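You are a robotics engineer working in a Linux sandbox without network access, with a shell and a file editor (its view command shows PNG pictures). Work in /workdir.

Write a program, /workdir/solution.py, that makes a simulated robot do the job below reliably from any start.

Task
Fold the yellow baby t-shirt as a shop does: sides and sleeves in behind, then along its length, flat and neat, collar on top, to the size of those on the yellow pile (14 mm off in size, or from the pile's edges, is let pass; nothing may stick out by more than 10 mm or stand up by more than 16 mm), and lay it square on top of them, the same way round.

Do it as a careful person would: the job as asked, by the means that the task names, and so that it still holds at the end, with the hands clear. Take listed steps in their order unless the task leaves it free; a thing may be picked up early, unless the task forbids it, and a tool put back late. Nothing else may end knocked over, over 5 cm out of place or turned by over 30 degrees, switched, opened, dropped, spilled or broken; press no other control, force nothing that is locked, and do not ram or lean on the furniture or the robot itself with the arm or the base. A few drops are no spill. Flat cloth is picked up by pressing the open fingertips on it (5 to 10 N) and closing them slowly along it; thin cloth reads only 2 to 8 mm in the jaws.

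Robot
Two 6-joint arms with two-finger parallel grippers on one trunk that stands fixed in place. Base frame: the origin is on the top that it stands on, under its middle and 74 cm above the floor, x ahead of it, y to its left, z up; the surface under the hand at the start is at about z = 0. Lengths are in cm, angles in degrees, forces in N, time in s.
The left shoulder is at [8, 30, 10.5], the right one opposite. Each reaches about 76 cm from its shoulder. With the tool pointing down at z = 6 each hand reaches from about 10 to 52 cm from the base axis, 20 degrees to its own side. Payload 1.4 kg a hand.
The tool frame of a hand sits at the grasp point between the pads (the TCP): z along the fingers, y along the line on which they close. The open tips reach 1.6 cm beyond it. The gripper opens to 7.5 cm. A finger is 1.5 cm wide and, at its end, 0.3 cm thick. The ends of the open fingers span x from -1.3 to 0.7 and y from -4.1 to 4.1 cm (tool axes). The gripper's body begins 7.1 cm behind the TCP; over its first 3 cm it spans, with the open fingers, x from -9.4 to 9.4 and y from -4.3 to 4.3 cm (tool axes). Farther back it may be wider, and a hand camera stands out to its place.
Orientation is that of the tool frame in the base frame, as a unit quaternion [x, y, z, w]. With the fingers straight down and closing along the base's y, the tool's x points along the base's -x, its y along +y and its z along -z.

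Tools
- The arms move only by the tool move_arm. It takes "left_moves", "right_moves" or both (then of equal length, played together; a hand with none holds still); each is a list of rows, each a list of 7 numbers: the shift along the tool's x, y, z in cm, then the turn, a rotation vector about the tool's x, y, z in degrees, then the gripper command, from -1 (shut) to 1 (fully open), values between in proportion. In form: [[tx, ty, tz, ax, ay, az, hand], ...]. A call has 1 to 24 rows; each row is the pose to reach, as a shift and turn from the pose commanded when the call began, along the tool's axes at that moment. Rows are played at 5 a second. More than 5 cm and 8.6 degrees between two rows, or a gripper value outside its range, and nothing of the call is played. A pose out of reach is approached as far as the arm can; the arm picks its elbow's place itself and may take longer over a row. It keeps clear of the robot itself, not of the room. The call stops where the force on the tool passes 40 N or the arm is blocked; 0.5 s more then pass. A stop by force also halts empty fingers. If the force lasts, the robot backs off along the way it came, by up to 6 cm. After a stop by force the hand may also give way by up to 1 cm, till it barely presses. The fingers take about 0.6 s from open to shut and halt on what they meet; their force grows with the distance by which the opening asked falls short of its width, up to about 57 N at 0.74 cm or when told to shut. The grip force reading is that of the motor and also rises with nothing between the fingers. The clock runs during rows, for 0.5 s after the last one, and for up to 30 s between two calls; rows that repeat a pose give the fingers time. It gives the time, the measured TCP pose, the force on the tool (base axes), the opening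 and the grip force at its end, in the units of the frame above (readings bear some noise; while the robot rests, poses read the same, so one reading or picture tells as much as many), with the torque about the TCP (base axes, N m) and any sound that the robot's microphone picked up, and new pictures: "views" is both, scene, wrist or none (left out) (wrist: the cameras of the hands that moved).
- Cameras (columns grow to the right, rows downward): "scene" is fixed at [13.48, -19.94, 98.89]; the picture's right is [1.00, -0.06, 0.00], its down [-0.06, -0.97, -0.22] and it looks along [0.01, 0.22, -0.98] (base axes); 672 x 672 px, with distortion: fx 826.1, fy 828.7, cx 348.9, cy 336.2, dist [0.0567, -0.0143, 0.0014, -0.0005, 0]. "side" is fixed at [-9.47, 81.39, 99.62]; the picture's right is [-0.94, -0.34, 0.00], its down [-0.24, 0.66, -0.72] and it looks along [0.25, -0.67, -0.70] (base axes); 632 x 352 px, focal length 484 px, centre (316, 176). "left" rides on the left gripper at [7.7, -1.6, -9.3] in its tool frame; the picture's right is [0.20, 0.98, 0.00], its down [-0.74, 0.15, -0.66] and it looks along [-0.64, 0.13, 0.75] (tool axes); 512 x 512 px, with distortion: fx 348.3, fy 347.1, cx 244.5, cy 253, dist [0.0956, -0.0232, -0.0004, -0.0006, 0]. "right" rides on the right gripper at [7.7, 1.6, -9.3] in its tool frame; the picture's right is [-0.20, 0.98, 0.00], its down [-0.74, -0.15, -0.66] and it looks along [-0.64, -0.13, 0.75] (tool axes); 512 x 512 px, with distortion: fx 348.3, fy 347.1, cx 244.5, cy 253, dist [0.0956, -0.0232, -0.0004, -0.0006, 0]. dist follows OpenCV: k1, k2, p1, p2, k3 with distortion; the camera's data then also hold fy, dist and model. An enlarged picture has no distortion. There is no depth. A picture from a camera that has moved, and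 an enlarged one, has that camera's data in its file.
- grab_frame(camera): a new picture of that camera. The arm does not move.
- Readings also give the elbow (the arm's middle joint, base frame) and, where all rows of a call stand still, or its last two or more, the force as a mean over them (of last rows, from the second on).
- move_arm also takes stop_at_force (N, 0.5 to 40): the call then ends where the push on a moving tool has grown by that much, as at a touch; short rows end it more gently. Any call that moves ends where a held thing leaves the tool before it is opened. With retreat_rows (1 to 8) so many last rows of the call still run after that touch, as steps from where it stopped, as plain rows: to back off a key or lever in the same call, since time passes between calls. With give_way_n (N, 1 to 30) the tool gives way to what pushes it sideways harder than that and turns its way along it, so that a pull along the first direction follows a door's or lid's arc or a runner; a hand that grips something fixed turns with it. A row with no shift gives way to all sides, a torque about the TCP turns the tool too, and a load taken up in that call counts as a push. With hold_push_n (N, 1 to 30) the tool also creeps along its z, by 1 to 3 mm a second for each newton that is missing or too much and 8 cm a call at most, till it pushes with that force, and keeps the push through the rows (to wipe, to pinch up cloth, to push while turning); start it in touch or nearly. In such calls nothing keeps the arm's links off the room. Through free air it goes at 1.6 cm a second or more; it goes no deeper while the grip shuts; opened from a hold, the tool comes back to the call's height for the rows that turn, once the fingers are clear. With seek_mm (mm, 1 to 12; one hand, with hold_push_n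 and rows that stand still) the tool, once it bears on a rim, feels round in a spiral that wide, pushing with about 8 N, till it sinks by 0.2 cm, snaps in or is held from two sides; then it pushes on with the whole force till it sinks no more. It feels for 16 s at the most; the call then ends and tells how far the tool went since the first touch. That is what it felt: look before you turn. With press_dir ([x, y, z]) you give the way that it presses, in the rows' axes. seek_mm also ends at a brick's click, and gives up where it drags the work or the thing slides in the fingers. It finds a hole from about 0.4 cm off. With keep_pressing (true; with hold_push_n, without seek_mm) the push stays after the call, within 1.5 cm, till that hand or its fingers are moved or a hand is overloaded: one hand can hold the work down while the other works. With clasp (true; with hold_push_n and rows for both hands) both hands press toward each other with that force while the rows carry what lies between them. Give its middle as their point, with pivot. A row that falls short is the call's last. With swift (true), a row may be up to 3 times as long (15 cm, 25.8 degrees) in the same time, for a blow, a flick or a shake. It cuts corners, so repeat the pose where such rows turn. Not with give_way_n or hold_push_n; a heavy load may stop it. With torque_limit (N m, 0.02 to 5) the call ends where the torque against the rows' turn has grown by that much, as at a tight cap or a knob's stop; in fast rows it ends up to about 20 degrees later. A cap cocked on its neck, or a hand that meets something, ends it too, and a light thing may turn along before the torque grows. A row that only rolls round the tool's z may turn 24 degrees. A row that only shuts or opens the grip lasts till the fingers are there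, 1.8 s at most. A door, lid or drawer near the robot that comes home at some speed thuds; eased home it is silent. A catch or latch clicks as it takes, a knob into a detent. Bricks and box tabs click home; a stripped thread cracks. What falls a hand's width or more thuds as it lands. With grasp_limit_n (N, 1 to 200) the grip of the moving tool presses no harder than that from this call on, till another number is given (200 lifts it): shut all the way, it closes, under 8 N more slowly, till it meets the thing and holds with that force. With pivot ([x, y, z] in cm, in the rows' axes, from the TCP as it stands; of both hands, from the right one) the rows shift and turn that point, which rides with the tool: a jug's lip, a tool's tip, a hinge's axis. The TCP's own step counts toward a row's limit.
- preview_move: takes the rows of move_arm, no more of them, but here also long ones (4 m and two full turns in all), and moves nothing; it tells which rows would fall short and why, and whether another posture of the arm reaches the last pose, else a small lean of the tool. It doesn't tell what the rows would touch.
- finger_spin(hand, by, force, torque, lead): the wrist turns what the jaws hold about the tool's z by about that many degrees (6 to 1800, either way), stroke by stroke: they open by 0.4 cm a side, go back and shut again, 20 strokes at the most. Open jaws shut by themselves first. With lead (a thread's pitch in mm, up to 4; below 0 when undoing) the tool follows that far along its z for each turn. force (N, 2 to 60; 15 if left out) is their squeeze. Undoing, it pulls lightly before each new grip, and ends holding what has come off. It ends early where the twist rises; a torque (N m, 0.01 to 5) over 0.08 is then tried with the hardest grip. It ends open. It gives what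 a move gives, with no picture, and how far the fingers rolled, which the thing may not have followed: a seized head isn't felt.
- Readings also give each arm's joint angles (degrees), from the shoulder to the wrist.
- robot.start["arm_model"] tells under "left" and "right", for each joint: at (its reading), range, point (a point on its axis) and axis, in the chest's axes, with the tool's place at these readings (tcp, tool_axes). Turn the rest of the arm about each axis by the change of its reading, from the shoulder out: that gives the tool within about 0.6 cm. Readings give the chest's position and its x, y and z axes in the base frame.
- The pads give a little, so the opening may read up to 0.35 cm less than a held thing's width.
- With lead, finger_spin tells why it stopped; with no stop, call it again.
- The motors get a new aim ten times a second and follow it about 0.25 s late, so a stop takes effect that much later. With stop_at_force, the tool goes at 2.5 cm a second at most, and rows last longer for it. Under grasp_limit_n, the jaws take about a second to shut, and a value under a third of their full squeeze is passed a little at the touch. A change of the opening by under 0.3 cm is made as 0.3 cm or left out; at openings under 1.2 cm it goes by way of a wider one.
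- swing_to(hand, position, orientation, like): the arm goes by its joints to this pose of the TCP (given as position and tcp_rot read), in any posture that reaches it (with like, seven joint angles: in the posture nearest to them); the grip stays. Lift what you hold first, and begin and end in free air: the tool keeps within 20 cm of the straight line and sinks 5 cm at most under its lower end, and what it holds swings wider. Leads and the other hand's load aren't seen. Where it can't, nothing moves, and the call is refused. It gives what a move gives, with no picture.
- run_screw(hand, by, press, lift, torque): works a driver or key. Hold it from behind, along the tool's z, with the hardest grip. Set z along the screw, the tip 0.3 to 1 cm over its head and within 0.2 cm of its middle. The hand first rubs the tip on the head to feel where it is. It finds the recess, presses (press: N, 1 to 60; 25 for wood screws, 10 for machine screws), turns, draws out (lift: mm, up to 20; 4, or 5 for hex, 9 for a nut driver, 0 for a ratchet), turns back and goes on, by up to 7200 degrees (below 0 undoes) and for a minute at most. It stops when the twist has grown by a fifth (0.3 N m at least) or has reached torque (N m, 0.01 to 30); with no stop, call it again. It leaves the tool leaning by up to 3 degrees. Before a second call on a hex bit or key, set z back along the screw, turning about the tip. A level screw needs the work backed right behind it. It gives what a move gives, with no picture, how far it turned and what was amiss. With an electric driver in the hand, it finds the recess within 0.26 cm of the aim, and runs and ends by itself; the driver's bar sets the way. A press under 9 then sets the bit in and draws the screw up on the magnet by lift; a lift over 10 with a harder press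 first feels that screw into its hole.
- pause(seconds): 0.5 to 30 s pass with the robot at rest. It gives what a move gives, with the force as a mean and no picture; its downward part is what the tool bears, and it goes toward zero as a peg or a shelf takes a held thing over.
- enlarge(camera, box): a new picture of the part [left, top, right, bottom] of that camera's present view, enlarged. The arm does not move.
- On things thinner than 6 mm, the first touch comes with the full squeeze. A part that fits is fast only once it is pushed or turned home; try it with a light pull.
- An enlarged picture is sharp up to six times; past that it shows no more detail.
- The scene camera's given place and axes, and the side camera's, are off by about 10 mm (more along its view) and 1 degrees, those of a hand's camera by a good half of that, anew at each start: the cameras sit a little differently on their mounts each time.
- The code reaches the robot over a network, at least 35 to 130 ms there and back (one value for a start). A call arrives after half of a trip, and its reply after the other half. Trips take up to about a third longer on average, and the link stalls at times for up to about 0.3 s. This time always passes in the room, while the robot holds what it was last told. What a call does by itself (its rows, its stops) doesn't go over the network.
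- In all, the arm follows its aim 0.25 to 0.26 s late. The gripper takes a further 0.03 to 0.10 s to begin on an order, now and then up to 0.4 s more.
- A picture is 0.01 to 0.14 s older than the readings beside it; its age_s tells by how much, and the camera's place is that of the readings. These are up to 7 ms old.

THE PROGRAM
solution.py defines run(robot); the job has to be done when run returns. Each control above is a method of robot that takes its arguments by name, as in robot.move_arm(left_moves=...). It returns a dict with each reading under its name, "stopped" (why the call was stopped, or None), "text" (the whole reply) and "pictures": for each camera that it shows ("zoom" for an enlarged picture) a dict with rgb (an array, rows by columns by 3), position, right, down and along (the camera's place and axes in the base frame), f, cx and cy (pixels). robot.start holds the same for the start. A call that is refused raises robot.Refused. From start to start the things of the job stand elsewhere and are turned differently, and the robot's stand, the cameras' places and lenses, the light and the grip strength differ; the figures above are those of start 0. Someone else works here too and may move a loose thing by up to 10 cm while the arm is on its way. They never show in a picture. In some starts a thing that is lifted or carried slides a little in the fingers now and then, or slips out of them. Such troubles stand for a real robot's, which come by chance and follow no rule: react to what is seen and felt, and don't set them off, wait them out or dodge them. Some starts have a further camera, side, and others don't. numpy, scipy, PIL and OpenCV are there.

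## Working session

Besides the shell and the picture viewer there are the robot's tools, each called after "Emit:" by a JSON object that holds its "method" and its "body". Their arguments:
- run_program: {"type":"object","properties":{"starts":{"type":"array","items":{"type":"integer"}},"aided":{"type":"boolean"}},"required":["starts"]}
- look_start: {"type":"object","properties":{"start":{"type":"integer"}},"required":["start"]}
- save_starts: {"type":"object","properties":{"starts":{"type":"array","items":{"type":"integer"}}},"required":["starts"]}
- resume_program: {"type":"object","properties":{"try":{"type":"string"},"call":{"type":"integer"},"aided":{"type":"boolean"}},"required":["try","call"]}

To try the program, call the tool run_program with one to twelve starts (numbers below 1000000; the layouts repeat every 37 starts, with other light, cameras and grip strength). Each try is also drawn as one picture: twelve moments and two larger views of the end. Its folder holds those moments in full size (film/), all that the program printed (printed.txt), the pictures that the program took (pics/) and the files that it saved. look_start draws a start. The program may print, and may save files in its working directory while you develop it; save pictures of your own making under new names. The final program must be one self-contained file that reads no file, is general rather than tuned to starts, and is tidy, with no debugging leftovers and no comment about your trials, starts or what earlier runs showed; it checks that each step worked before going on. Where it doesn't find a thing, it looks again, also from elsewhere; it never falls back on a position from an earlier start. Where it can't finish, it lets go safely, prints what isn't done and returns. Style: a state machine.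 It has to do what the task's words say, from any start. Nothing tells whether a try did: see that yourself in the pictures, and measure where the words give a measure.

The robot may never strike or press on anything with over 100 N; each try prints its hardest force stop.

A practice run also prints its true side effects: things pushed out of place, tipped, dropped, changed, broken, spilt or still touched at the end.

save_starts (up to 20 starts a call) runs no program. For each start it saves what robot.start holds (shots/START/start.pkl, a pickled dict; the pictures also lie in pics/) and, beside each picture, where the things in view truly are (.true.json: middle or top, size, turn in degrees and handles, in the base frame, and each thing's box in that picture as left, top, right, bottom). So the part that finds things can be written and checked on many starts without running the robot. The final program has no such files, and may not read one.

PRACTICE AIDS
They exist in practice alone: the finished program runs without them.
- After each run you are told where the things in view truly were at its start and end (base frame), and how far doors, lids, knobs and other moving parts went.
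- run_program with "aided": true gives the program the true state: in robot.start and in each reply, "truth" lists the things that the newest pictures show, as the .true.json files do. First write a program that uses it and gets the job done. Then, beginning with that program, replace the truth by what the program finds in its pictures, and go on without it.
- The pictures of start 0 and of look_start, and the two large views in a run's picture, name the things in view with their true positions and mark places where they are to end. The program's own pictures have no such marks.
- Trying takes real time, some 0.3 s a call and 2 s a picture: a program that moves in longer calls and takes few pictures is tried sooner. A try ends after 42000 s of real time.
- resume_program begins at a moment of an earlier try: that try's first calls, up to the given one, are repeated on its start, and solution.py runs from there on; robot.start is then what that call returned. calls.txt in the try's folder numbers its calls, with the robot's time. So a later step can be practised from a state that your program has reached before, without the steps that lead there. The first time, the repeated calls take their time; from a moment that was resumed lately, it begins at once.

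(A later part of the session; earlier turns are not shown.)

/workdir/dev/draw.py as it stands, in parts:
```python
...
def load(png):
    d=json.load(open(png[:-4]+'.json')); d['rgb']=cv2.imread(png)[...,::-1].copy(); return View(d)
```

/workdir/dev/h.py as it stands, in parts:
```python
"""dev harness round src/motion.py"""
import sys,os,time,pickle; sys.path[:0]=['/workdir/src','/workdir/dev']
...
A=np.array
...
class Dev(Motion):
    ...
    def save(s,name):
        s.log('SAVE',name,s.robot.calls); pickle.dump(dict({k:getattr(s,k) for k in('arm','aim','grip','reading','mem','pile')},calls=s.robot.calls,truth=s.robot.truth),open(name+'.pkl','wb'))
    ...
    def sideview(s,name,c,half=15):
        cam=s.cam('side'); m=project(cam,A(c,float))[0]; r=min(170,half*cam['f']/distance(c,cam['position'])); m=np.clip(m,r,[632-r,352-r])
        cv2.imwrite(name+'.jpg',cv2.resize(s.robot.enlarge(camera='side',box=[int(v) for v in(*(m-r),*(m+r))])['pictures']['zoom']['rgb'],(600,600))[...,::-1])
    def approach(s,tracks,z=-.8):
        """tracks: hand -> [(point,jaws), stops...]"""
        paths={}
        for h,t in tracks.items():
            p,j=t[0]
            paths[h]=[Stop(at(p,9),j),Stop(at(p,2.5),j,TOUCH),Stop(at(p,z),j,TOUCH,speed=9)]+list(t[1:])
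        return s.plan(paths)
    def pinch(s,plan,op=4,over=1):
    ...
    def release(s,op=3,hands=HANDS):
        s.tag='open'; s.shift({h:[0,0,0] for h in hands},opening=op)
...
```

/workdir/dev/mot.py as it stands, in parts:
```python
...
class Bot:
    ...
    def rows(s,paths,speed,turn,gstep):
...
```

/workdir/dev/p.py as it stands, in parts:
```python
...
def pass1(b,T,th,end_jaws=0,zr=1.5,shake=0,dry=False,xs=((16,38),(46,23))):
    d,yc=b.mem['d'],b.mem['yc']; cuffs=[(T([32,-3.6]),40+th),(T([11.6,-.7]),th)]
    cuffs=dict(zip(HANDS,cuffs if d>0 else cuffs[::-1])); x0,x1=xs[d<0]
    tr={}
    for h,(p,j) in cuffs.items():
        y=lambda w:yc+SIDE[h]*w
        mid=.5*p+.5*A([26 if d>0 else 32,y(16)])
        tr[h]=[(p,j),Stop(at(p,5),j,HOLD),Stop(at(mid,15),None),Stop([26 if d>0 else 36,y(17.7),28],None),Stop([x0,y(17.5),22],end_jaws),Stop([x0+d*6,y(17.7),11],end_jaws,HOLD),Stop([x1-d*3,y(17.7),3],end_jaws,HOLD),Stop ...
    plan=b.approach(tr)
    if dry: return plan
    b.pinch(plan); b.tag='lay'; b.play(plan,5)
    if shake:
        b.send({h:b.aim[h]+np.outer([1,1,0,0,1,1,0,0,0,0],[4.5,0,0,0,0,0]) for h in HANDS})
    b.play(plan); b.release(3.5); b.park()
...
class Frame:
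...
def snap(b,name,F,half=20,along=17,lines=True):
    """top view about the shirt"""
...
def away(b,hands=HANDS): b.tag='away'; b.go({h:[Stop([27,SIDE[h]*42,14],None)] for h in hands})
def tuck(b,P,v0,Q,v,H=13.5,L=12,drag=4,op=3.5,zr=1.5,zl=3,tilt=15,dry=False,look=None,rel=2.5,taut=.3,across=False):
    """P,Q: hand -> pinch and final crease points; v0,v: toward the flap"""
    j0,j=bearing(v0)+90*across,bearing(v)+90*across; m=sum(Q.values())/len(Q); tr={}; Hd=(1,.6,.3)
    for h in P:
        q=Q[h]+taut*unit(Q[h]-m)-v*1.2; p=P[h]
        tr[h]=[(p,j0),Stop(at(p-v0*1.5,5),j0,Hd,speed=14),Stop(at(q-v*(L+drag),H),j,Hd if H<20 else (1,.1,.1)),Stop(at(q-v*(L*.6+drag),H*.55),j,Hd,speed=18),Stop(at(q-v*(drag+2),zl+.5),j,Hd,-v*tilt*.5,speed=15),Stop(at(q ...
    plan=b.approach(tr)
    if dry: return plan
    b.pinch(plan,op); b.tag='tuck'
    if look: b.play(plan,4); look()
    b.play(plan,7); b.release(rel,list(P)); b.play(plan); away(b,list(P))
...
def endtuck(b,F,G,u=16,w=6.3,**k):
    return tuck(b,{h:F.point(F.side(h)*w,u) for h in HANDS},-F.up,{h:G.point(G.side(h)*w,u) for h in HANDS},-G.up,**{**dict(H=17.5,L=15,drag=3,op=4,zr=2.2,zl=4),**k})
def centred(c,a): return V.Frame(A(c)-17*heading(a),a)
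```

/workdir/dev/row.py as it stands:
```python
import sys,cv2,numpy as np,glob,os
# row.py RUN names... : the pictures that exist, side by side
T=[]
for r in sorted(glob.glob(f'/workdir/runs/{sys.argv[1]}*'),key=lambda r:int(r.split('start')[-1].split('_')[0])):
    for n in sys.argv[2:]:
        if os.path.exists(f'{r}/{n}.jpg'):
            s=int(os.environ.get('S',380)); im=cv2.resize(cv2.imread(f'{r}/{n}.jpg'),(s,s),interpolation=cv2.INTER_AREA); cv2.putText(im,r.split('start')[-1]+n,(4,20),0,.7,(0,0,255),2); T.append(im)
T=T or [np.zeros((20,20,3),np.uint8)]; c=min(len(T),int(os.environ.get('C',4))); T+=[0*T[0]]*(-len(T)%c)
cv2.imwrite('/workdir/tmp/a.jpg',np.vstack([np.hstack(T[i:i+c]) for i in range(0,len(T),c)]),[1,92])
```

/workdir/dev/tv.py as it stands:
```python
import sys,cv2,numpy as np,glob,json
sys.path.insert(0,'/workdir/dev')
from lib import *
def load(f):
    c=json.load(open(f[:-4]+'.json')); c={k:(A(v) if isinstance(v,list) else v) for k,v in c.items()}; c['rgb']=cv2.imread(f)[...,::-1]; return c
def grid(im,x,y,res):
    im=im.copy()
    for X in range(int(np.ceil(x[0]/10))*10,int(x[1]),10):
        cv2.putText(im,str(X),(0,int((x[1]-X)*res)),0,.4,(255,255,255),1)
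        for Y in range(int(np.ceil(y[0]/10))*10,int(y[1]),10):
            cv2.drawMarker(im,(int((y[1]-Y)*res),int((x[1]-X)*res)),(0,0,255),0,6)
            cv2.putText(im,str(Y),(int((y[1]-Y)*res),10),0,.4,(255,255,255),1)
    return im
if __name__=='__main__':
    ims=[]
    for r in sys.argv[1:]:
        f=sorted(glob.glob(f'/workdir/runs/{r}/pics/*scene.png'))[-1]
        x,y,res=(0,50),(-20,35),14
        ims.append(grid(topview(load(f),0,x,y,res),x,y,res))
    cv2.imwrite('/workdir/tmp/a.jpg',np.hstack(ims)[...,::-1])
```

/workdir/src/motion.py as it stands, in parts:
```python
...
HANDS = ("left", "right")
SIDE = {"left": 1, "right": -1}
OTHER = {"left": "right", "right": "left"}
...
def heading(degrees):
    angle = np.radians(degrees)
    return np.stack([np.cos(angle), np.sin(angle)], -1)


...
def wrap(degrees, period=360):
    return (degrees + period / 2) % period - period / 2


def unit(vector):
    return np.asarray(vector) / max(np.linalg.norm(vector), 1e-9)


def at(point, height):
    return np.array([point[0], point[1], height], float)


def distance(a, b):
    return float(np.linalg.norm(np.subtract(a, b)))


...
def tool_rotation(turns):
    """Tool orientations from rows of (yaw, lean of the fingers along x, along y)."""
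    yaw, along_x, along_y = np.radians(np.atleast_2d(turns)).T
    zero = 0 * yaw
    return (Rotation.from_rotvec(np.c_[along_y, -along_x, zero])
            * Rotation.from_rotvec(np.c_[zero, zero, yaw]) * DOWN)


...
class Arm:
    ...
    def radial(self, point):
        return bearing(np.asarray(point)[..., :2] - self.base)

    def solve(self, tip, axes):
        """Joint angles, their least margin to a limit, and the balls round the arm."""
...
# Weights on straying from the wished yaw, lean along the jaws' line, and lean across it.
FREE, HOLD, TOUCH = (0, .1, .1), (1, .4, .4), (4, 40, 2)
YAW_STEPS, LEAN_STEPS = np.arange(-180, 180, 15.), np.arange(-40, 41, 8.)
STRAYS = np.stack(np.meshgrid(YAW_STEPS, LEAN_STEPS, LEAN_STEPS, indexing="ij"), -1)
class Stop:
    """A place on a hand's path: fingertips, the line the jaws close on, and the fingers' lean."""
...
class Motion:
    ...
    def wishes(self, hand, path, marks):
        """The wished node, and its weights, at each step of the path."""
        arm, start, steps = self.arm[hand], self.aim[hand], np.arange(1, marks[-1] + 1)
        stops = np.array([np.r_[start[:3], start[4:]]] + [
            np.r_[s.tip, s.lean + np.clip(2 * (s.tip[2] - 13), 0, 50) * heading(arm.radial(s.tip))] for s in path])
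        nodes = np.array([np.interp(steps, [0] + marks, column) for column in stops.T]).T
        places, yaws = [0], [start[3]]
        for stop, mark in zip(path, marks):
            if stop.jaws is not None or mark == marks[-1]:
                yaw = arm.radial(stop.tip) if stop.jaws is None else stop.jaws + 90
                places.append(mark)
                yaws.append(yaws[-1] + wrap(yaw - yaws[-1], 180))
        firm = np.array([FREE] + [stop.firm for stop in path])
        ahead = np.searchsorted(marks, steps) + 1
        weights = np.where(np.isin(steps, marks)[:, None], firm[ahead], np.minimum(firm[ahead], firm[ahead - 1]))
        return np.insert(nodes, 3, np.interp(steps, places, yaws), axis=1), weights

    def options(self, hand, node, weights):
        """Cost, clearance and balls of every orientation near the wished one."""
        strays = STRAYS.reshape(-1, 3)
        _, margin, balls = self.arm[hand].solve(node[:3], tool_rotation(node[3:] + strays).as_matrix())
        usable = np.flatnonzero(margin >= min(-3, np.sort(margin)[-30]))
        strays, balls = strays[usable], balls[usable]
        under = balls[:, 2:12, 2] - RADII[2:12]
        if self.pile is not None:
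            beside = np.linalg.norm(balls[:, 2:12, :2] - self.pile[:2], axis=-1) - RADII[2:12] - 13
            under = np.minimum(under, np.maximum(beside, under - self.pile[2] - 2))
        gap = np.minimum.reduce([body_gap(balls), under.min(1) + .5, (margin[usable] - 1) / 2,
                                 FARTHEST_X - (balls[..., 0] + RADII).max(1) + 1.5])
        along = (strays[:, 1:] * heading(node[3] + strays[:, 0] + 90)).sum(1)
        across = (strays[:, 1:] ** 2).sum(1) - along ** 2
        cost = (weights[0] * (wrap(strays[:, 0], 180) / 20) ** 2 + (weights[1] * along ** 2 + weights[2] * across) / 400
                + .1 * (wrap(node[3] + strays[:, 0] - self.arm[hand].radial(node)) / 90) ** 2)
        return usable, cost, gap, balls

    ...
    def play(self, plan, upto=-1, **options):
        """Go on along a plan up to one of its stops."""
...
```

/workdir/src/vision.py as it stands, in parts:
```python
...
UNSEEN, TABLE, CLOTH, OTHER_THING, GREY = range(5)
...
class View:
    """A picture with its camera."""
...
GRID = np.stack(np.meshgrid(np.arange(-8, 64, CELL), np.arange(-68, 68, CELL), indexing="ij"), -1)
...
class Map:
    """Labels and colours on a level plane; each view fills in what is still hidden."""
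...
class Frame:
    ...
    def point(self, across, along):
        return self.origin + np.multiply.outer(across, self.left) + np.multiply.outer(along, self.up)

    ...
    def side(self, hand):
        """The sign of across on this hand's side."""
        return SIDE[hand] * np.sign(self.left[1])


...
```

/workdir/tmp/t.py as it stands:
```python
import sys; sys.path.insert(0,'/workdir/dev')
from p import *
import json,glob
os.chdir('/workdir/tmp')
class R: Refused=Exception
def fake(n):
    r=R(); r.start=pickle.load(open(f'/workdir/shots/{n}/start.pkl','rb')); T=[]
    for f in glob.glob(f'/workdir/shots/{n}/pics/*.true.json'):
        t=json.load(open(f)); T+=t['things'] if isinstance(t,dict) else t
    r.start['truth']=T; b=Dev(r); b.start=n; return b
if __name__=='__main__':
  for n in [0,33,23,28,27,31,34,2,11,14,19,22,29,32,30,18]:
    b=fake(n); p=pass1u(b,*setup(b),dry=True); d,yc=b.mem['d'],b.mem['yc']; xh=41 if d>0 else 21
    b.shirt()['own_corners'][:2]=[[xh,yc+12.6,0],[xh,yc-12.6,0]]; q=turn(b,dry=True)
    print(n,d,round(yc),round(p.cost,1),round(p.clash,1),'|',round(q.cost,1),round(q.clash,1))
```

```bash
cd /workdir && python3 - <<'EOF'
s=open('src/motion.py').read()
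s=s.replace("""        places, yaws = [0], [start[3]]
        for stop, mark in zip(path, marks):
            if stop.jaws is not None or mark == marks[-1]:
                yaw = arm.radial(stop.tip) if stop.jaws is None else stop.jaws + 90
                places.append(mark)
                yaws.append(yaws[-1] + wrap(yaw - yaws[-1], 180))
""","""        places, yaws, before = [0], [start[3]], None
        for stop, mark in zip(path, marks):
            if stop.jaws is not None or mark == marks[-1]:
                yaw = arm.radial(stop.tip) if stop.jaws is None else stop.jaws + 90
                held = before is not None and FREE not in (before.firm, stop.firm)
                places.append(mark)
                yaws.append(yaws[-1] + (wrap(stop.jaws - before.jaws) if held else wrap(yaw - yaws[-1], 180)))
                before = stop
""")
s=s.replace("""        strays = STRAYS.reshape(-1, 3)
        _, margin, balls = self.arm[hand].solve(node[:3], tool_rotation(node[3:] + strays).as_matrix())
        usable = np.flatnonzero(margin >= min(-3, np.sort(margin)[-30]))
        strays, balls = strays[usable], balls[usable]
""","""        strays = STRAYS.reshape(-1, 3)
        usable = np.flatnonzero(np.abs(wrap(strays[:, 0], 180)) <= (45 if weights[0] else 90))
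        _, margin, balls = self.arm[hand].solve(node[:3], tool_rotation(node[3:] + strays[usable]).as_matrix())
        keep = margin >= min(-3, np.sort(margin)[-30])
        usable, strays, margin, balls = usable[keep], strays[usable[keep]], margin[keep], balls[keep]
""").replace("(margin[usable] - 1) / 2","(margin - 2) / 2")
s=s.replace("FREE, HOLD, TOUCH = (0, .1, .1), (1, .4, .4), (4, 40, 2)","FREE, LOOSE, HOLD, TOUCH = (0, .1, .1), (.1, .1, .1), (1, .4, .4), (4, 40, 4)")
open('src/motion.py','w').write(s)
s=open('dev/h.py').read()
s=s.replace("def approach(s,tracks,z=-.8):","def approach(s,tracks,z=-.8,lean=None):").replace("paths[h]=[Stop(at(p,9),j),Stop(at(p,2.5),j,TOUCH),Stop(at(p,z),j,TOUCH,speed=9)]","l=lean[h] if lean else (0,0); paths[h]=[Stop(at(p,9),j,FREE,l),Stop(at(p,max(z,0)+3.3),j,TOUCH,l),Stop(at(p,z),j,TOUCH,l,speed=9)]")
open('dev/h.py','w').write(s)
s=open('dev/p.py').read()
s=s.replace("taut=.3,across=False):","taut=.3,across=False,splay=0,z=-.8):")
s=s.replace("    plan=b.approach(tr)\n    if dry: return plan\n    b.pinch(plan,op); b.tag='tuck'","""        for st in tr[h][2:]: st.lean=st.lean-splay*unit(Q[h]-m)
        tr[h][1].lean=-splay*unit(p-sum(P.values())/2)
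    plan=b.approach(tr,z,{h:tr[h][1].lean for h in P})
    if dry: return plan
    b.pinch(plan,op); b.tag='tuck'""")
s+='''
def carry(b,h,edge,a0,op=4.5,bite=1.2,drag=1.,zr=8.,dry=False,look=None,tilt=10,length=17.5,top=25.5):
    """edge: middle of the crease; a0: collar direction"""
    a1=b.mem['pyaw']+90; v=-heading(a1); E=A(b.mem['pile'][:2])+v*8.9; q=E-v*1.2; p=edge+heading(a0)*bite; turn=wrap(a1-a0); T=q-v*(length-1.5+drag)
    tr=[(p,a0),Stop(at(p+heading(a0)*2,6),a0,HOLD,speed=12),Stop(at(p+heading(a0)*11,19),a0,LOOSE,speed=15),Stop(at((p+T)/2+[3,0],top+2),a0+turn/2,LOOSE,speed=15),Stop(at(T,top+1.5),a1,HOLD,speed=12),Stop(at(T,top-1.5),a1,HOLD,speed=6),
        Stop(at(q-v*(8+drag),17.5),a1,HOLD,speed=10),Stop(at(q-v*2.5,zr+2.5),a1,HOLD,-v*tilt*.5,speed=10),Stop(at(q,zr),a1,HOLD,-v*tilt,speed=8),Stop(at(q-v*1,zr+5),a1,HOLD),Stop(at(q-v*10,zr+10),a1,LOOSE)]
    plan=b.approach({h:tr},-1.)
    if dry: return plan
    b.pinch(plan,op); b.tag='carry'; b.play(plan,6)
    if look: look()
    b.play(plan,10); b.release(3,[h]); b.play(plan)
'''
open('dev/p.py','w').write(s)
EOF
cat > tmp/k.py <<'EOF'
import sys; sys.path.insert(0,'/workdir/tmp')
from t import *
r=R(); r.start={}; b=Dev(r,'027_start0/s4'); G=b.mem['G']
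for w,sp in((6.3,16),(6.8,14),(6.8,18),(7.2,14)):
  p=endtuck(b,G,G,w=w,splay=sp,dry=True); print(w,sp,round(p.cost),round(p.clash,1),[p.nodes[h][p.marks[2]][3:].round() for h in HANDS])
p=carry(b,'right',G.point(0,16),115,dry=True); print(p.cost,p.clash); print(p.nodes['right'][p.marks].round())
EOF
python3 tmp/k.py
```

```text
6.3 16 14 -1.2 [array([ 25., -15.,  -7.]), array([25., 23.,  7.])]
6.8 14 13 -1.3 [array([ 25., -13.,  -6.]), array([25., 21.,  6.])]
6.8 18 8 -1.3 [array([ 25., -16.,  -8.]), array([25., 16.,  8.])]
7.2 14 8 -1.4 [array([ 25., -13.,  -6.]), array([25., 13.,  6.])]
48.271142783031586 -0.6915943064864472
[[ 28.   6.   9. 145.   0.   0.]
 [ 28.   6.   3. 175.   0.   0.]
 [ 28.   6.  -1. 175.   0.   0.]
 [ 27.   8.   6. 175.   0.   0.]
 [ 23.  16.  19. 175.   4.  19.]
 [ 33. -10.  28. 148.  23.  17.]
 [ 32. -26.  27.  91.  28.   4.]
 [ 32. -26.  24.  91.  22.   3.]
 [ 24. -26.  18.  91.  17.   2.]
 [ 17. -26.  10.  76.  -3.   0.]
 [ 15. -26.   8.  61. -14.  -8.]
 [ 16. -26.  13.  61.   8.   8.]
 [ 25. -26.  18.  76.  18.  10.]]
```

```bash
cd /workdir && python3 - <<'EOF'
s=open('dev/p.py').read()
s=s.replace("{h:F.point(F.side(h)*w,u) for h in HANDS},-F.up","{h:F.point(G.side(h)*w,u) for h in HANDS},-F.up")
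s=s.replace("tr[h]=[(p,j0),Stop(at(p-v0*1.5,5),j0,Hd,speed=14),Stop(at(q-v*(L+drag),H),j,Hd if H<20 else (1,.1,.1))","tr[h]=[(p,j0),Stop(at(p-v0*1.5,5),j0,Hd,speed=14),Stop(at(q-v*(L+drag),H),j,Hd if H<20 else (1,.1,.1))")
open('dev/p.py','w').write(s)
EOF
cat > tmp/k.py <<'EOF'
import sys; sys.path.insert(0,'/workdir/tmp')
from t import *
r=R(); r.start={}; b=Dev(r,'027_start0/s4'); G=b.mem['G']
for a in(115,95,80,60):
  G3=centred([27,2],a); p=endtuck(b,G,G3,w=6.9,splay=15,H=20,dry=True); print(a,round(p.cost),round(p.clash,1),[p.nodes[h][p.marks[2]][3:].round() for h in HANDS])
  p=carry(b,'right',G3.point(0,16),a,dry=True); print('   ',p.cost,p.clash,p.nodes['right'][p.marks][[2,10],3:].round().tolist())
EOF
python3 tmp/k.py
```

```text
115 8 -1.2 [array([ 25., -14.,  -6.]), array([25., 14.,  6.])]
    47.89949853054467 -0.6915943064864472 [[175.0, 0.0, 0.0], [61.0, -14.0, -8.0]]
95 11 -1.2 [array([ 25., -14.,  -6.]), array([25., 14.,  6.])]
    30.33626159378103 -0.6915943064864472 [[170.0, 0.0, 0.0], [61.0, -14.0, -8.0]]
80 96 -0.4 [array([25., 14.,  6.]), array([70., -6., 26.])]
    24.46657791798055 -0.6915943064864472 [[170.0, 0.0, 0.0], [61.0, -14.0, -8.0]]
60 93 -0.4 [array([25., 14.,  6.]), array([70., -6., 26.])]
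    24.032894267857653 -0.6915943064864507 [[150.0, 0.0, 0.0], [61.0, -14.0, -8.0]]
```

```bash
cd /workdir && cat > solution.py <<'EOF'
import sys; sys.path.insert(0,'/workdir/dev')
from p import *
@safe
def run(robot):
    b=Dev(robot,'027_start0/s4'); G=b.mem['G']; G3=centred([28,1],95); b.mem['G']=G3
    endtuck(b,G,G3,w=6.7,splay=15,H=20,L=16,z=-1.2,op=4.5,look=lambda:b.sideview('m',at(G3.point(0,33),10),15)); b.mem['z']=2; snap(b,'c',G3,14,25); b.save('s5')
    carry(b,'right',G3.point(0,16),95,look=lambda:b.sideview('n',b.tip('right')-[0,0,8],14)); away(b,['right'])
    P=V.Frame(A(b.mem['pile'][:2])-heading(b.mem['pyaw']+90)*24.9,b.mem['pyaw']+90); b.mem['z']=7.5; snap(b,'d',P,14,25); b.sideview('e',at(b.mem['pile'],6),13)
EOF
```

```text
(no output)
```

Emit:
{"method": "resume_program", "body": {"try": "027_start0", "call": 31, "aided": true}}

```text
start 0: the program ran to its end; ended at 136 s after 22 calls; force stops 0; side effects: none; picture: runs/028_start0/film.png
truly, at the start (base frame, cm): yellow baby t-shirt middle [20.5, 1.5, 1.7], its own corners (two of the hem, then the upper outer ends) [[21.0, 5.8, 0.2], [18.4, 2.6, 0.2], [28.9, -4.2, 0.2], [13.4, -1.0, 1.2]], the middle of its top edge [16.7, 9.4, 0.3], 35% lying open; folded baby t-shirt middle [22.5, -26.2, 5.0], turned -89.0 degrees; folded baby t-shirt middle [22.9, -26.9, 3.0], turned -88.0 degrees; folded baby t-shirt middle [23.2, -26.4, 1.0], turned -91.0 degrees; aloe sample pack middle [5.5, 54.5, 1.2], turned -86.0 degrees
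truly, at the end (base frame, cm): yellow baby t-shirt middle [19.5, -22.4, 6.9], its own corners (two of the hem, then the upper outer ends) [[28.0, -25.5, 6.8], [24.0, -18.2, 5.4], [22.4, -16.7, 4.7], [26.0, -25.4, 7.4]], the middle of its top edge [27.1, -19.3, 7.4], 29% lying open; camomile sample pack middle [24.5, 54.5, 1.2], turned -88.0 degrees; folded baby t-shirt middle [22.5, -26.2, 5.0], turned -89.0 degrees; folded baby t-shirt middle [22.9, -26.9, 3.0], turned -88.0 degrees; folded baby t-shirt middle [23.2, -26.4, 1.0], turned -91.0 degrees; rose sample pack middle [15.0, 54.5, 1.2], turned -95.0 degrees; aloe sample pack middle [5.5, 54.5, 1.2], turned -86.0 degrees; teal sample box inner wall middle [15.0, 68.2, 0.2], turned to -0.0 degrees (shut 90.0, open 0.0); teal sample box right front ear middle [27.6, 73.6, 0.2], turned to -0.0 degrees (shut 90.0, open 0.0); teal sample box front wall middle [15.0, 73.7, 0.2], turned to -0.0 degrees (shut 90.0, open 0.0)
truly, parts that move: teal sample box inner wall turns from 90 (shut) to 0 (open) degrees: -0 at the start, -0 to -0 on the way, -0 at the end; teal sample box right front ear turns from 90 (shut) to 0 (open) degrees: -0 at the start, -0 to -0 on the way, -0 at the end; teal sample box front wall turns from 90 (shut) to 0 (open) degrees: -0 at the start, -0 to -0 on the way, -0 at the end
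```

```bash
cd /workdir && grep -E "truth|PINCH|TROUBLE|SAVE" runs/028_start0/log.txt | cut -c1-170; S=400 C=3 python3 dev/row.py 028 m c n d e
```

```text
PINCH 0 1 ('left', 0.42) ('right', 0.38)
   truth c 4.8 [[-6.7, 21.2], [7.2, 30.8], [3.8, 29.3], [-5.6, 29.8], [0.8, 32.7]] {'centre': [26.5, 8.3, 1.7], 'lies_open': 0.34}
SAVE s5 41
PINCH 0 1 ('right', 0.35)
   truth d 10.3 [[0.6, 30.4], [8.0, 26.5], [9.5, 25.0], [0.7, 28.4], [6.8, 29.6]] {'centre': [19.5, -22.4, 6.9], 'lies_open': 0.29}
```

View /workdir/tmp/a.jpg

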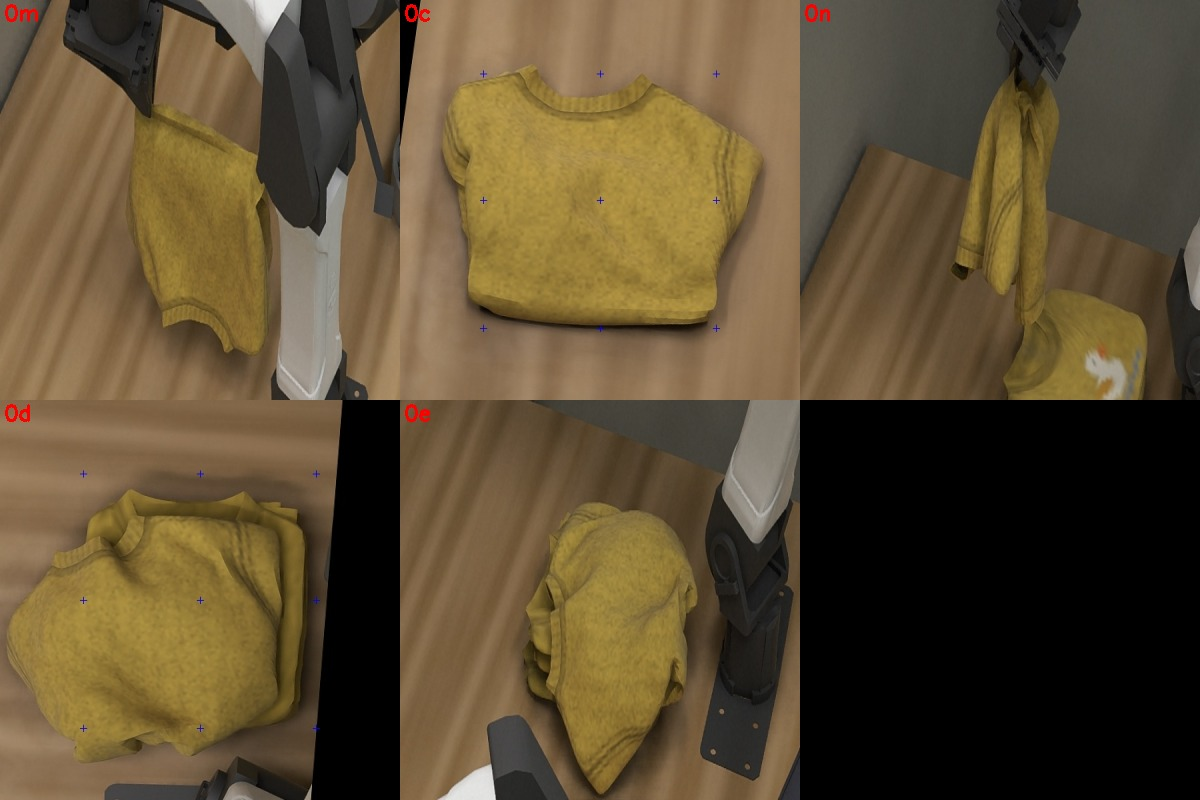

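```bash
cd /workdir
python3 - <<'EOF'
import sys,pickle; sys.path[:0]=['/workdir/src','/workdir/dev']
from vision import *
LAY=pickle.load(open('tmp/lay.pkl','rb')); rows=[]
for n in range(37):
    L=LAY[n]; c=np.array(L['pile'][:2]); F=Frame(c,L['yaw']+90); near='left' if c[1]>0 else 'right'; far=OTHER[near]
    B={h:np.array([6,30*SIDE[h]]) for h in HANDS}
    r=lambda h,u:round(distance(F.point(F.side(h)*6.5,u),B[h]))
    st=pickle.load(open(f'shots/{n}/start.pkl','rb')); m=Map([View(st['pictures']['scene'])]); t=(m.labels==TABLE)[:,np.abs(GRID[0,:,1])<20].mean(1); edge=GRID[np.flatnonzero(t>.25).max(),0,0]
    rows.append((c[1],f"{n:2} pile {c.round()} dir {wrap(F.angle):4.0f} far: collar {r(far,6)} crease {r(far,-8)} | near: collar {r(near,6)} crease {r(near,-8)} edge {edge:.0f}"))
for _,r in sorted(rows): print(r)
EOF
```

```text
32 pile [ 26. -34.] dir   28 far: collar 59 crease 62 | near: collar 29 crease 20 edge 64
 2 pile [ 23. -32.] dir   23 far: collar 58 crease 60 | near: collar 26 crease 17 edge 64
29 pile [ 30. -31.] dir   38 far: collar 58 crease 62 | near: collar 32 crease 24 edge 64
33 pile [ 31. -31.] dir  -28 far: collar 67 crease 56 | near: collar 29 crease 15 edge 50
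34 pile [ 25. -28.] dir   21 far: collar 55 crease 56 | near: collar 27 crease 16 edge 63
12 pile [ 25. -27.] dir   16 far: collar 54 crease 54 | near: collar 26 crease 14 edge 62
26 pile [ 27. -27.] dir  -21 far: collar 61 crease 51 | near: collar 25 crease 12 edge 56
 0 pile [ 22. -26.] dir    1 far: collar 54 crease 51 | near: collar 23 crease 9 edge 55
31 pile [ 30. -24.] dir   -9 far: collar 58 crease 50 | near: collar 29 crease 16 edge 64
27 pile [ 31. -24.] dir  -34 far: collar 62 crease 49 | near: collar 26 crease 16 edge 64
17 pile [ 31. -23.] dir   36 far: collar 51 crease 54 | near: collar 34 crease 23 edge 61
16 pile [ 24. -22.] dir   29 far: collar 48 crease 51 | near: collar 27 crease 14 edge 64
 4 pile [ 24. -22.] dir  -30 far: collar 56 crease 44 | near: collar 20 crease 11 edge 64
20 pile [ 24. -18.] dir  -19 far: collar 50 crease 41 | near: collar 21 crease 12 edge 64
28 pile [25. 26.] dir  165 far: collar 53 crease 54 | near: collar 16 crease 29 edge 47
10 pile [29. 27.] dir  148 far: collar 56 crease 54 | near: collar 22 crease 33 edge 47
36 pile [26. 30.] dir -172 far: collar 54 crease 61 | near: collar 14 crease 28 edge 40
21 pile [25. 31.] dir  163 far: collar 57 crease 58 | near: collar 18 crease 29 edge 43
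22 pile [30. 32.] dir  155 far: collar 60 crease 60 | near: collar 24 crease 34 edge 45
30 pile [27. 32.] dir -163 far: collar 56 crease 65 | near: collar 15 crease 29 edge 51
23 pile [25. 32.] dir -170 far: collar 57 crease 64 | near: collar 14 crease 28 edge 46
18 pile [26. 36.] dir -157 far: collar 60 crease 70 | near: collar 15 crease 29 edge 50
19 pile [32. 39.] dir -158 far: collar 65 crease 75 | near: collar 22 crease 36 edge 48
11 pile [31. 40.] dir  177 far: collar 66 crease 71 | near: collar 26 crease 37 edge 49
 3 pile [34. 40.] dir -145 far: collar 67 crease 79 | near: collar 23 crease 37 edge 49
14 pile [34. 40.] dir  174 far: collar 68 crease 72 | near: collar 28 crease 40 edge 49
15 pile [24. 41.] dir  161 far: collar 68 crease 67 | near: collar 24 crease 31 edge 50
 5 pile [29. 42.] dir  154 far: collar 70 crease 68 | near: collar 29 crease 36 edge 45
25 pile [23. 45.] dir  149 far: collar 73 crease 68 | near: collar 28 crease 32 edge 52
24 pile [27. 45.] dir -157 far: collar 69 crease 79 | near: collar 23 crease 36 edge 44
 7 pile [19. 50.] dir -167 far: collar 73 crease 79 | near: collar 26 crease 34 edge 44
 9 pile [16. 50.] dir -180 far: collar 74 crease 76 | near: collar 27 crease 32 edge 50
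13 pile [28. 50.] dir  166 far: collar 77 crease 78 | near: collar 34 crease 40 edge 46
 8 pile [23. 52.] dir  179 far: collar 76 crease 79 | near: collar 30 crease 37 edge 50
 1 pile [24. 52.] dir -164 far: collar 75 crease 82 | near: collar 28 crease 38 edge 44
35 pile [21. 52.] dir  173 far: collar 77 crease 78 | near: collar 31 crease 37 edge 45
 6 pile [19. 54.] dir -175 far: collar 77 crease 81 | near: collar 31 crease 37 edge 52
```

```bash
cd /workdir
cat >> dev/p.py <<'EOF'
def zig(b,F,G,across=True,w=6.5,u=29.3,op=4,z0=0,splay=0,dry=False,look=None,sides=None,short=.5,z=-1.2):
    """strip in frame F -> packet in frame G (collar at along 33.8)"""
    tr={}; j0,j=F.angle+90*across,G.angle+90*across; lean={}; S=u-1.3
    for h in HANDS:
        s=G.side(h); p=F.point(s*w,u); Q=lambda a,z:at(G.point(s*(w-.6*across),a),z0+z); L=-s*G.left*splay; lean[h]=-s*F.left*splay; Hd=(1,.3,.3); hem=32-short
        tr[h]=[(p,j0),Stop(at(p-F.up*1,6),j0,Hd,lean[h],speed=14),Stop(at(.5*(p-F.up*8)+.5*Q(hem,0)[:2],21),j0+wrap(j-j0)/2,LOOSE,L),Stop(Q(hem+1.5,S+2),j,LOOSE,L,speed=14),Stop(Q(hem+1.5,S+1.5),j,LOOSE,L,speed=1),
               Stop(Q(hem-2,S-1),j,LOOSE,L,speed=10),Stop(Q(16,S-15.5),j,Hd,L,speed=14),Stop(Q(21,S-17),j,Hd,L,speed=14),Stop(Q(u-3,7),j,Hd,L-G.up*8,speed=12),Stop(Q(u,2.4),j,Hd,L-G.up*10,speed=9),Stop(Q(u+1,8),j,HOLD,L)]
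    plan=b.approach(tr,z,lean)
    if dry: return plan
    b.pinch(plan,op); b.tag='zig'; b.play(plan,6)
    if look: look('m',6+10)
    b.play(plan,8)
    if look: look('n',6)
    b.play(plan,11); b.release(op); b.play(plan); away(b)
def packet(c,a): return V.Frame(A(c)-24.9*heading(a),a)
EOF
cat > tmp/k.py <<'EOF'
import sys; sys.path.insert(0,'/workdir/tmp')
from t import *
r=R(); r.start={}; b=Dev(r,'027_start0/s4'); G=b.mem['G']
for a in(150,60):
 for ac in(1,0):
  p=zig(b,G,packet([30,3],a),ac,splay=0 if ac else 15,dry=True); print(a,ac,round(p.cost),round(p.clash,1),[p.nodes[h][p.marks[k]].round().tolist() for k in(2,6) for h in HANDS])
EOF
python3 tmp/k.py
```

```text
150 1 17 -1.1 [[29.0, 20.0, -1.0, -65.0, 0.0, 0.0], [17.0, 14.0, -1.0, 115.0, 0.0, 8.0], [26.0, 12.0, 30.0, -30.0, 33.0, -22.0], [20.0, 2.0, 30.0, 150.0, 13.0, 38.0]]
150 0 11 -1.5 [[29.0, 20.0, -1.0, 25.0, -14.0, -6.0], [17.0, 14.0, -1.0, 25.0, 22.0, 14.0], [26.0, 13.0, 30.0, 60.0, 18.0, -34.0], [20.0, 1.0, 30.0, 60.0, 21.0, 51.0]]
60 1 87 -0.5 [[17.0, 14.0, -1.0, -80.0, 0.0, 0.0], [29.0, 20.0, -1.0, 130.0, -24.0, 32.0], [29.0, 13.0, 30.0, -120.0, 34.0, -20.0], [39.0, 7.0, 30.0, 60.0, 22.0, 49.0]]
60 0 90 -0.0 [[17.0, 14.0, -1.0, 25.0, 14.0, 6.0], [29.0, 20.0, -1.0, 70.0, -6.0, 26.0], [28.0, 13.0, 30.0, -30.0, 39.0, -27.0], [40.0, 7.0, 30.0, -30.0, 9.0, 48.0]]
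```

```bash
cd /workdir && cat > solution.py <<'EOF'
import sys; sys.path.insert(0,'/workdir/dev')
from p import *
@safe
def run(robot):
    b=Dev(robot,'027_start0/s4'); G=b.mem['G']; G3=packet([30,3],150); b.mem['G']=G3
    zig(b,G,G3,True,look=lambda n,z:b.sideview(n,at(G3.point(0,26),z),18)); b.mem['z']=2; snap(b,'c',G3,14,25); b.save('s5')
EOF
```

```text
(no output)
```

Emit:
{"method": "resume_program", "body": {"try": "027_start0", "call": 31, "aided": true}}

```text
start 0: the program ran to its end; ended at 111 s after 13 calls; force stops 0; side effects: none; picture: runs/029_start0/film.png
truly, at the start (base frame, cm): yellow baby t-shirt middle [20.5, 1.5, 1.7], its own corners (two of the hem, then the upper outer ends) [[21.0, 5.8, 0.2], [18.4, 2.6, 0.2], [28.9, -4.2, 0.2], [13.4, -1.0, 1.2]], the middle of its top edge [16.7, 9.4, 0.3], 35% lying open; folded baby t-shirt middle [22.5, -26.2, 5.0], turned -89.0 degrees; folded baby t-shirt middle [22.9, -26.9, 3.0], turned -88.0 degrees; folded baby t-shirt middle [23.2, -26.4, 1.0], turned -91.0 degrees; aloe sample pack middle [5.5, 54.5, 1.2], turned -86.0 degrees
truly, at the end (base frame, cm): yellow baby t-shirt middle [31.5, 2.2, 1.7], its own corners (two of the hem, then the upper outer ends) [[39.9, 8.9, 0.4], [21.9, 1.0, 0.2], [28.6, -5.6, 1.0], [34.5, 5.4, 1.6]], the middle of its top edge [22.7, 8.1, 0.2], 36% lying open; folded baby t-shirt middle [22.5, -26.2, 5.0], turned -89.0 degrees; folded baby t-shirt middle [22.9, -26.9, 3.0], turned -88.0 degrees; folded baby t-shirt middle [23.2, -26.4, 1.0], turned -91.0 degrees; rose sample pack middle [15.0, 54.5, 1.2], turned -95.0 degrees
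```

```bash
cd /workdir && grep -E "truth|PINCH|TROUBLE|SAVE" runs/029_start0/log.txt | cut -c1-170; S=400 C=3 python3 dev/row.py 029 m n c
```

```text
PINCH 0 1 ('left', 0.5) ('right', 0.33)
   truth c 4.8 [[-10.1, 19.3], [5.8, 30.9], [8.1, 21.8], [-4.3, 22.2], [-0.8, 33.8]] {'centre': [31.5, 2.2, 1.7], 'lies_open': 0.36}
SAVE s5 44
```

View /workdir/tmp/a.jpg

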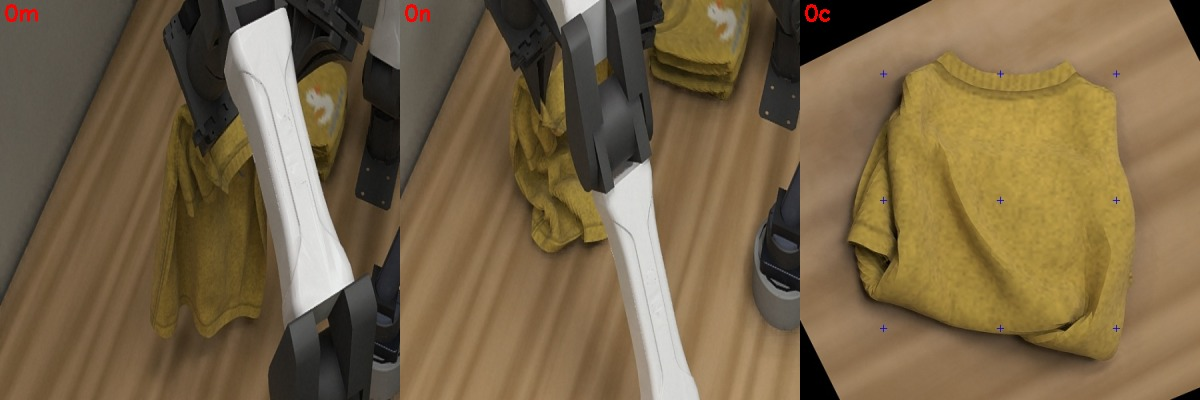

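```bash
cd /workdir
cat > solution.py <<'EOF'
import sys; sys.path.insert(0,'/workdir/dev')
from p import *
@safe
def run(robot):
    b=Dev(robot,'027_start0/s4'); G=b.mem['G']; G3=packet([30,3],150); b.mem['G']=G3
    def look(n,z):
        b.sideview(n,at(G3.point(0,26),z),18); b.mem['z']=1; snap(b,n+'s',G3,17,25)
    zig(b,G,G3,False,w=5.8,u=30,op=4,splay=20,look=look); b.mem['z']=2; snap(b,'c',G3,14,25); b.save('s5')
EOF
```

```text
(no output)
```

Emit:
{"method": "resume_program", "body": {"try": "027_start0", "call": 31, "aided": true}}

```text
start 0: the program ran to its end; ended at 109 s after 14 calls; force stops 0; side effects: none; picture: runs/030_start0/film.png
truly, at the start (base frame, cm): yellow baby t-shirt middle [20.5, 1.5, 1.7], its own corners (two of the hem, then the upper outer ends) [[21.0, 5.8, 0.2], [18.4, 2.6, 0.2], [28.9, -4.2, 0.2], [13.4, -1.0, 1.2]], the middle of its top edge [16.7, 9.4, 0.3], 35% lying open; folded baby t-shirt middle [22.5, -26.2, 5.0], turned -89.0 degrees; folded baby t-shirt middle [22.9, -26.9, 3.0], turned -88.0 degrees; folded baby t-shirt middle [23.2, -26.4, 1.0], turned -91.0 degrees; aloe sample pack middle [5.5, 54.5, 1.2], turned -86.0 degrees
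truly, at the end (base frame, cm): yellow baby t-shirt middle [30.3, 4.9, 1.3], its own corners (two of the hem, then the upper outer ends) [[33.3, 15.5, 0.2], [19.0, 6.1, 1.1], [27.6, -9.4, 0.3], [37.4, 8.0, 0.5]], the middle of its top edge [25.6, 6.4, 0.8], 37% lying open; folded baby t-shirt middle [22.5, -26.2, 5.0], turned -89.0 degrees; folded baby t-shirt middle [22.9, -26.9, 3.0], turned -88.0 degrees; folded baby t-shirt middle [23.2, -26.4, 1.0], turned -91.0 degrees; rose sample pack middle [15.0, 54.5, 1.2], turned -95.0 degrees
```

```bash
cd /workdir && grep -E "truth|PINCH|TROUBLE|SAVE" runs/030_start0/log.txt | cut -c1-170; S=360 C=4 python3 dev/row.py 030 m n ns c
```

```text
PINCH 0 1 ('left', 0.3) ('right', 0.2)
   truth ms 32.5 [[-12.8, 28.9], [2.7, 36.5], [11.0, 35.8], [-6.9, 35.0], [-0.2, 35.0]] {'centre': [23.0, 8.7, 17.2], 'lies_open': 0.14}
   truth ns 14.3 [[-12.3, 28.1], [2.7, 35.6], [10.0, 16.8], [-7.6, 20.0], [-0.7, 18.3]] {'centre': [33.8, 3.0, 4.3], 'lies_open': 0.38}
   truth c 3.7 [[-12.5, 28.3], [2.8, 36.0], [11.9, 20.8], [-8.0, 21.0], [-0.7, 30.4]] {'centre': [30.3, 4.9, 1.3], 'lies_open': 0.37}
SAVE s5 45
```

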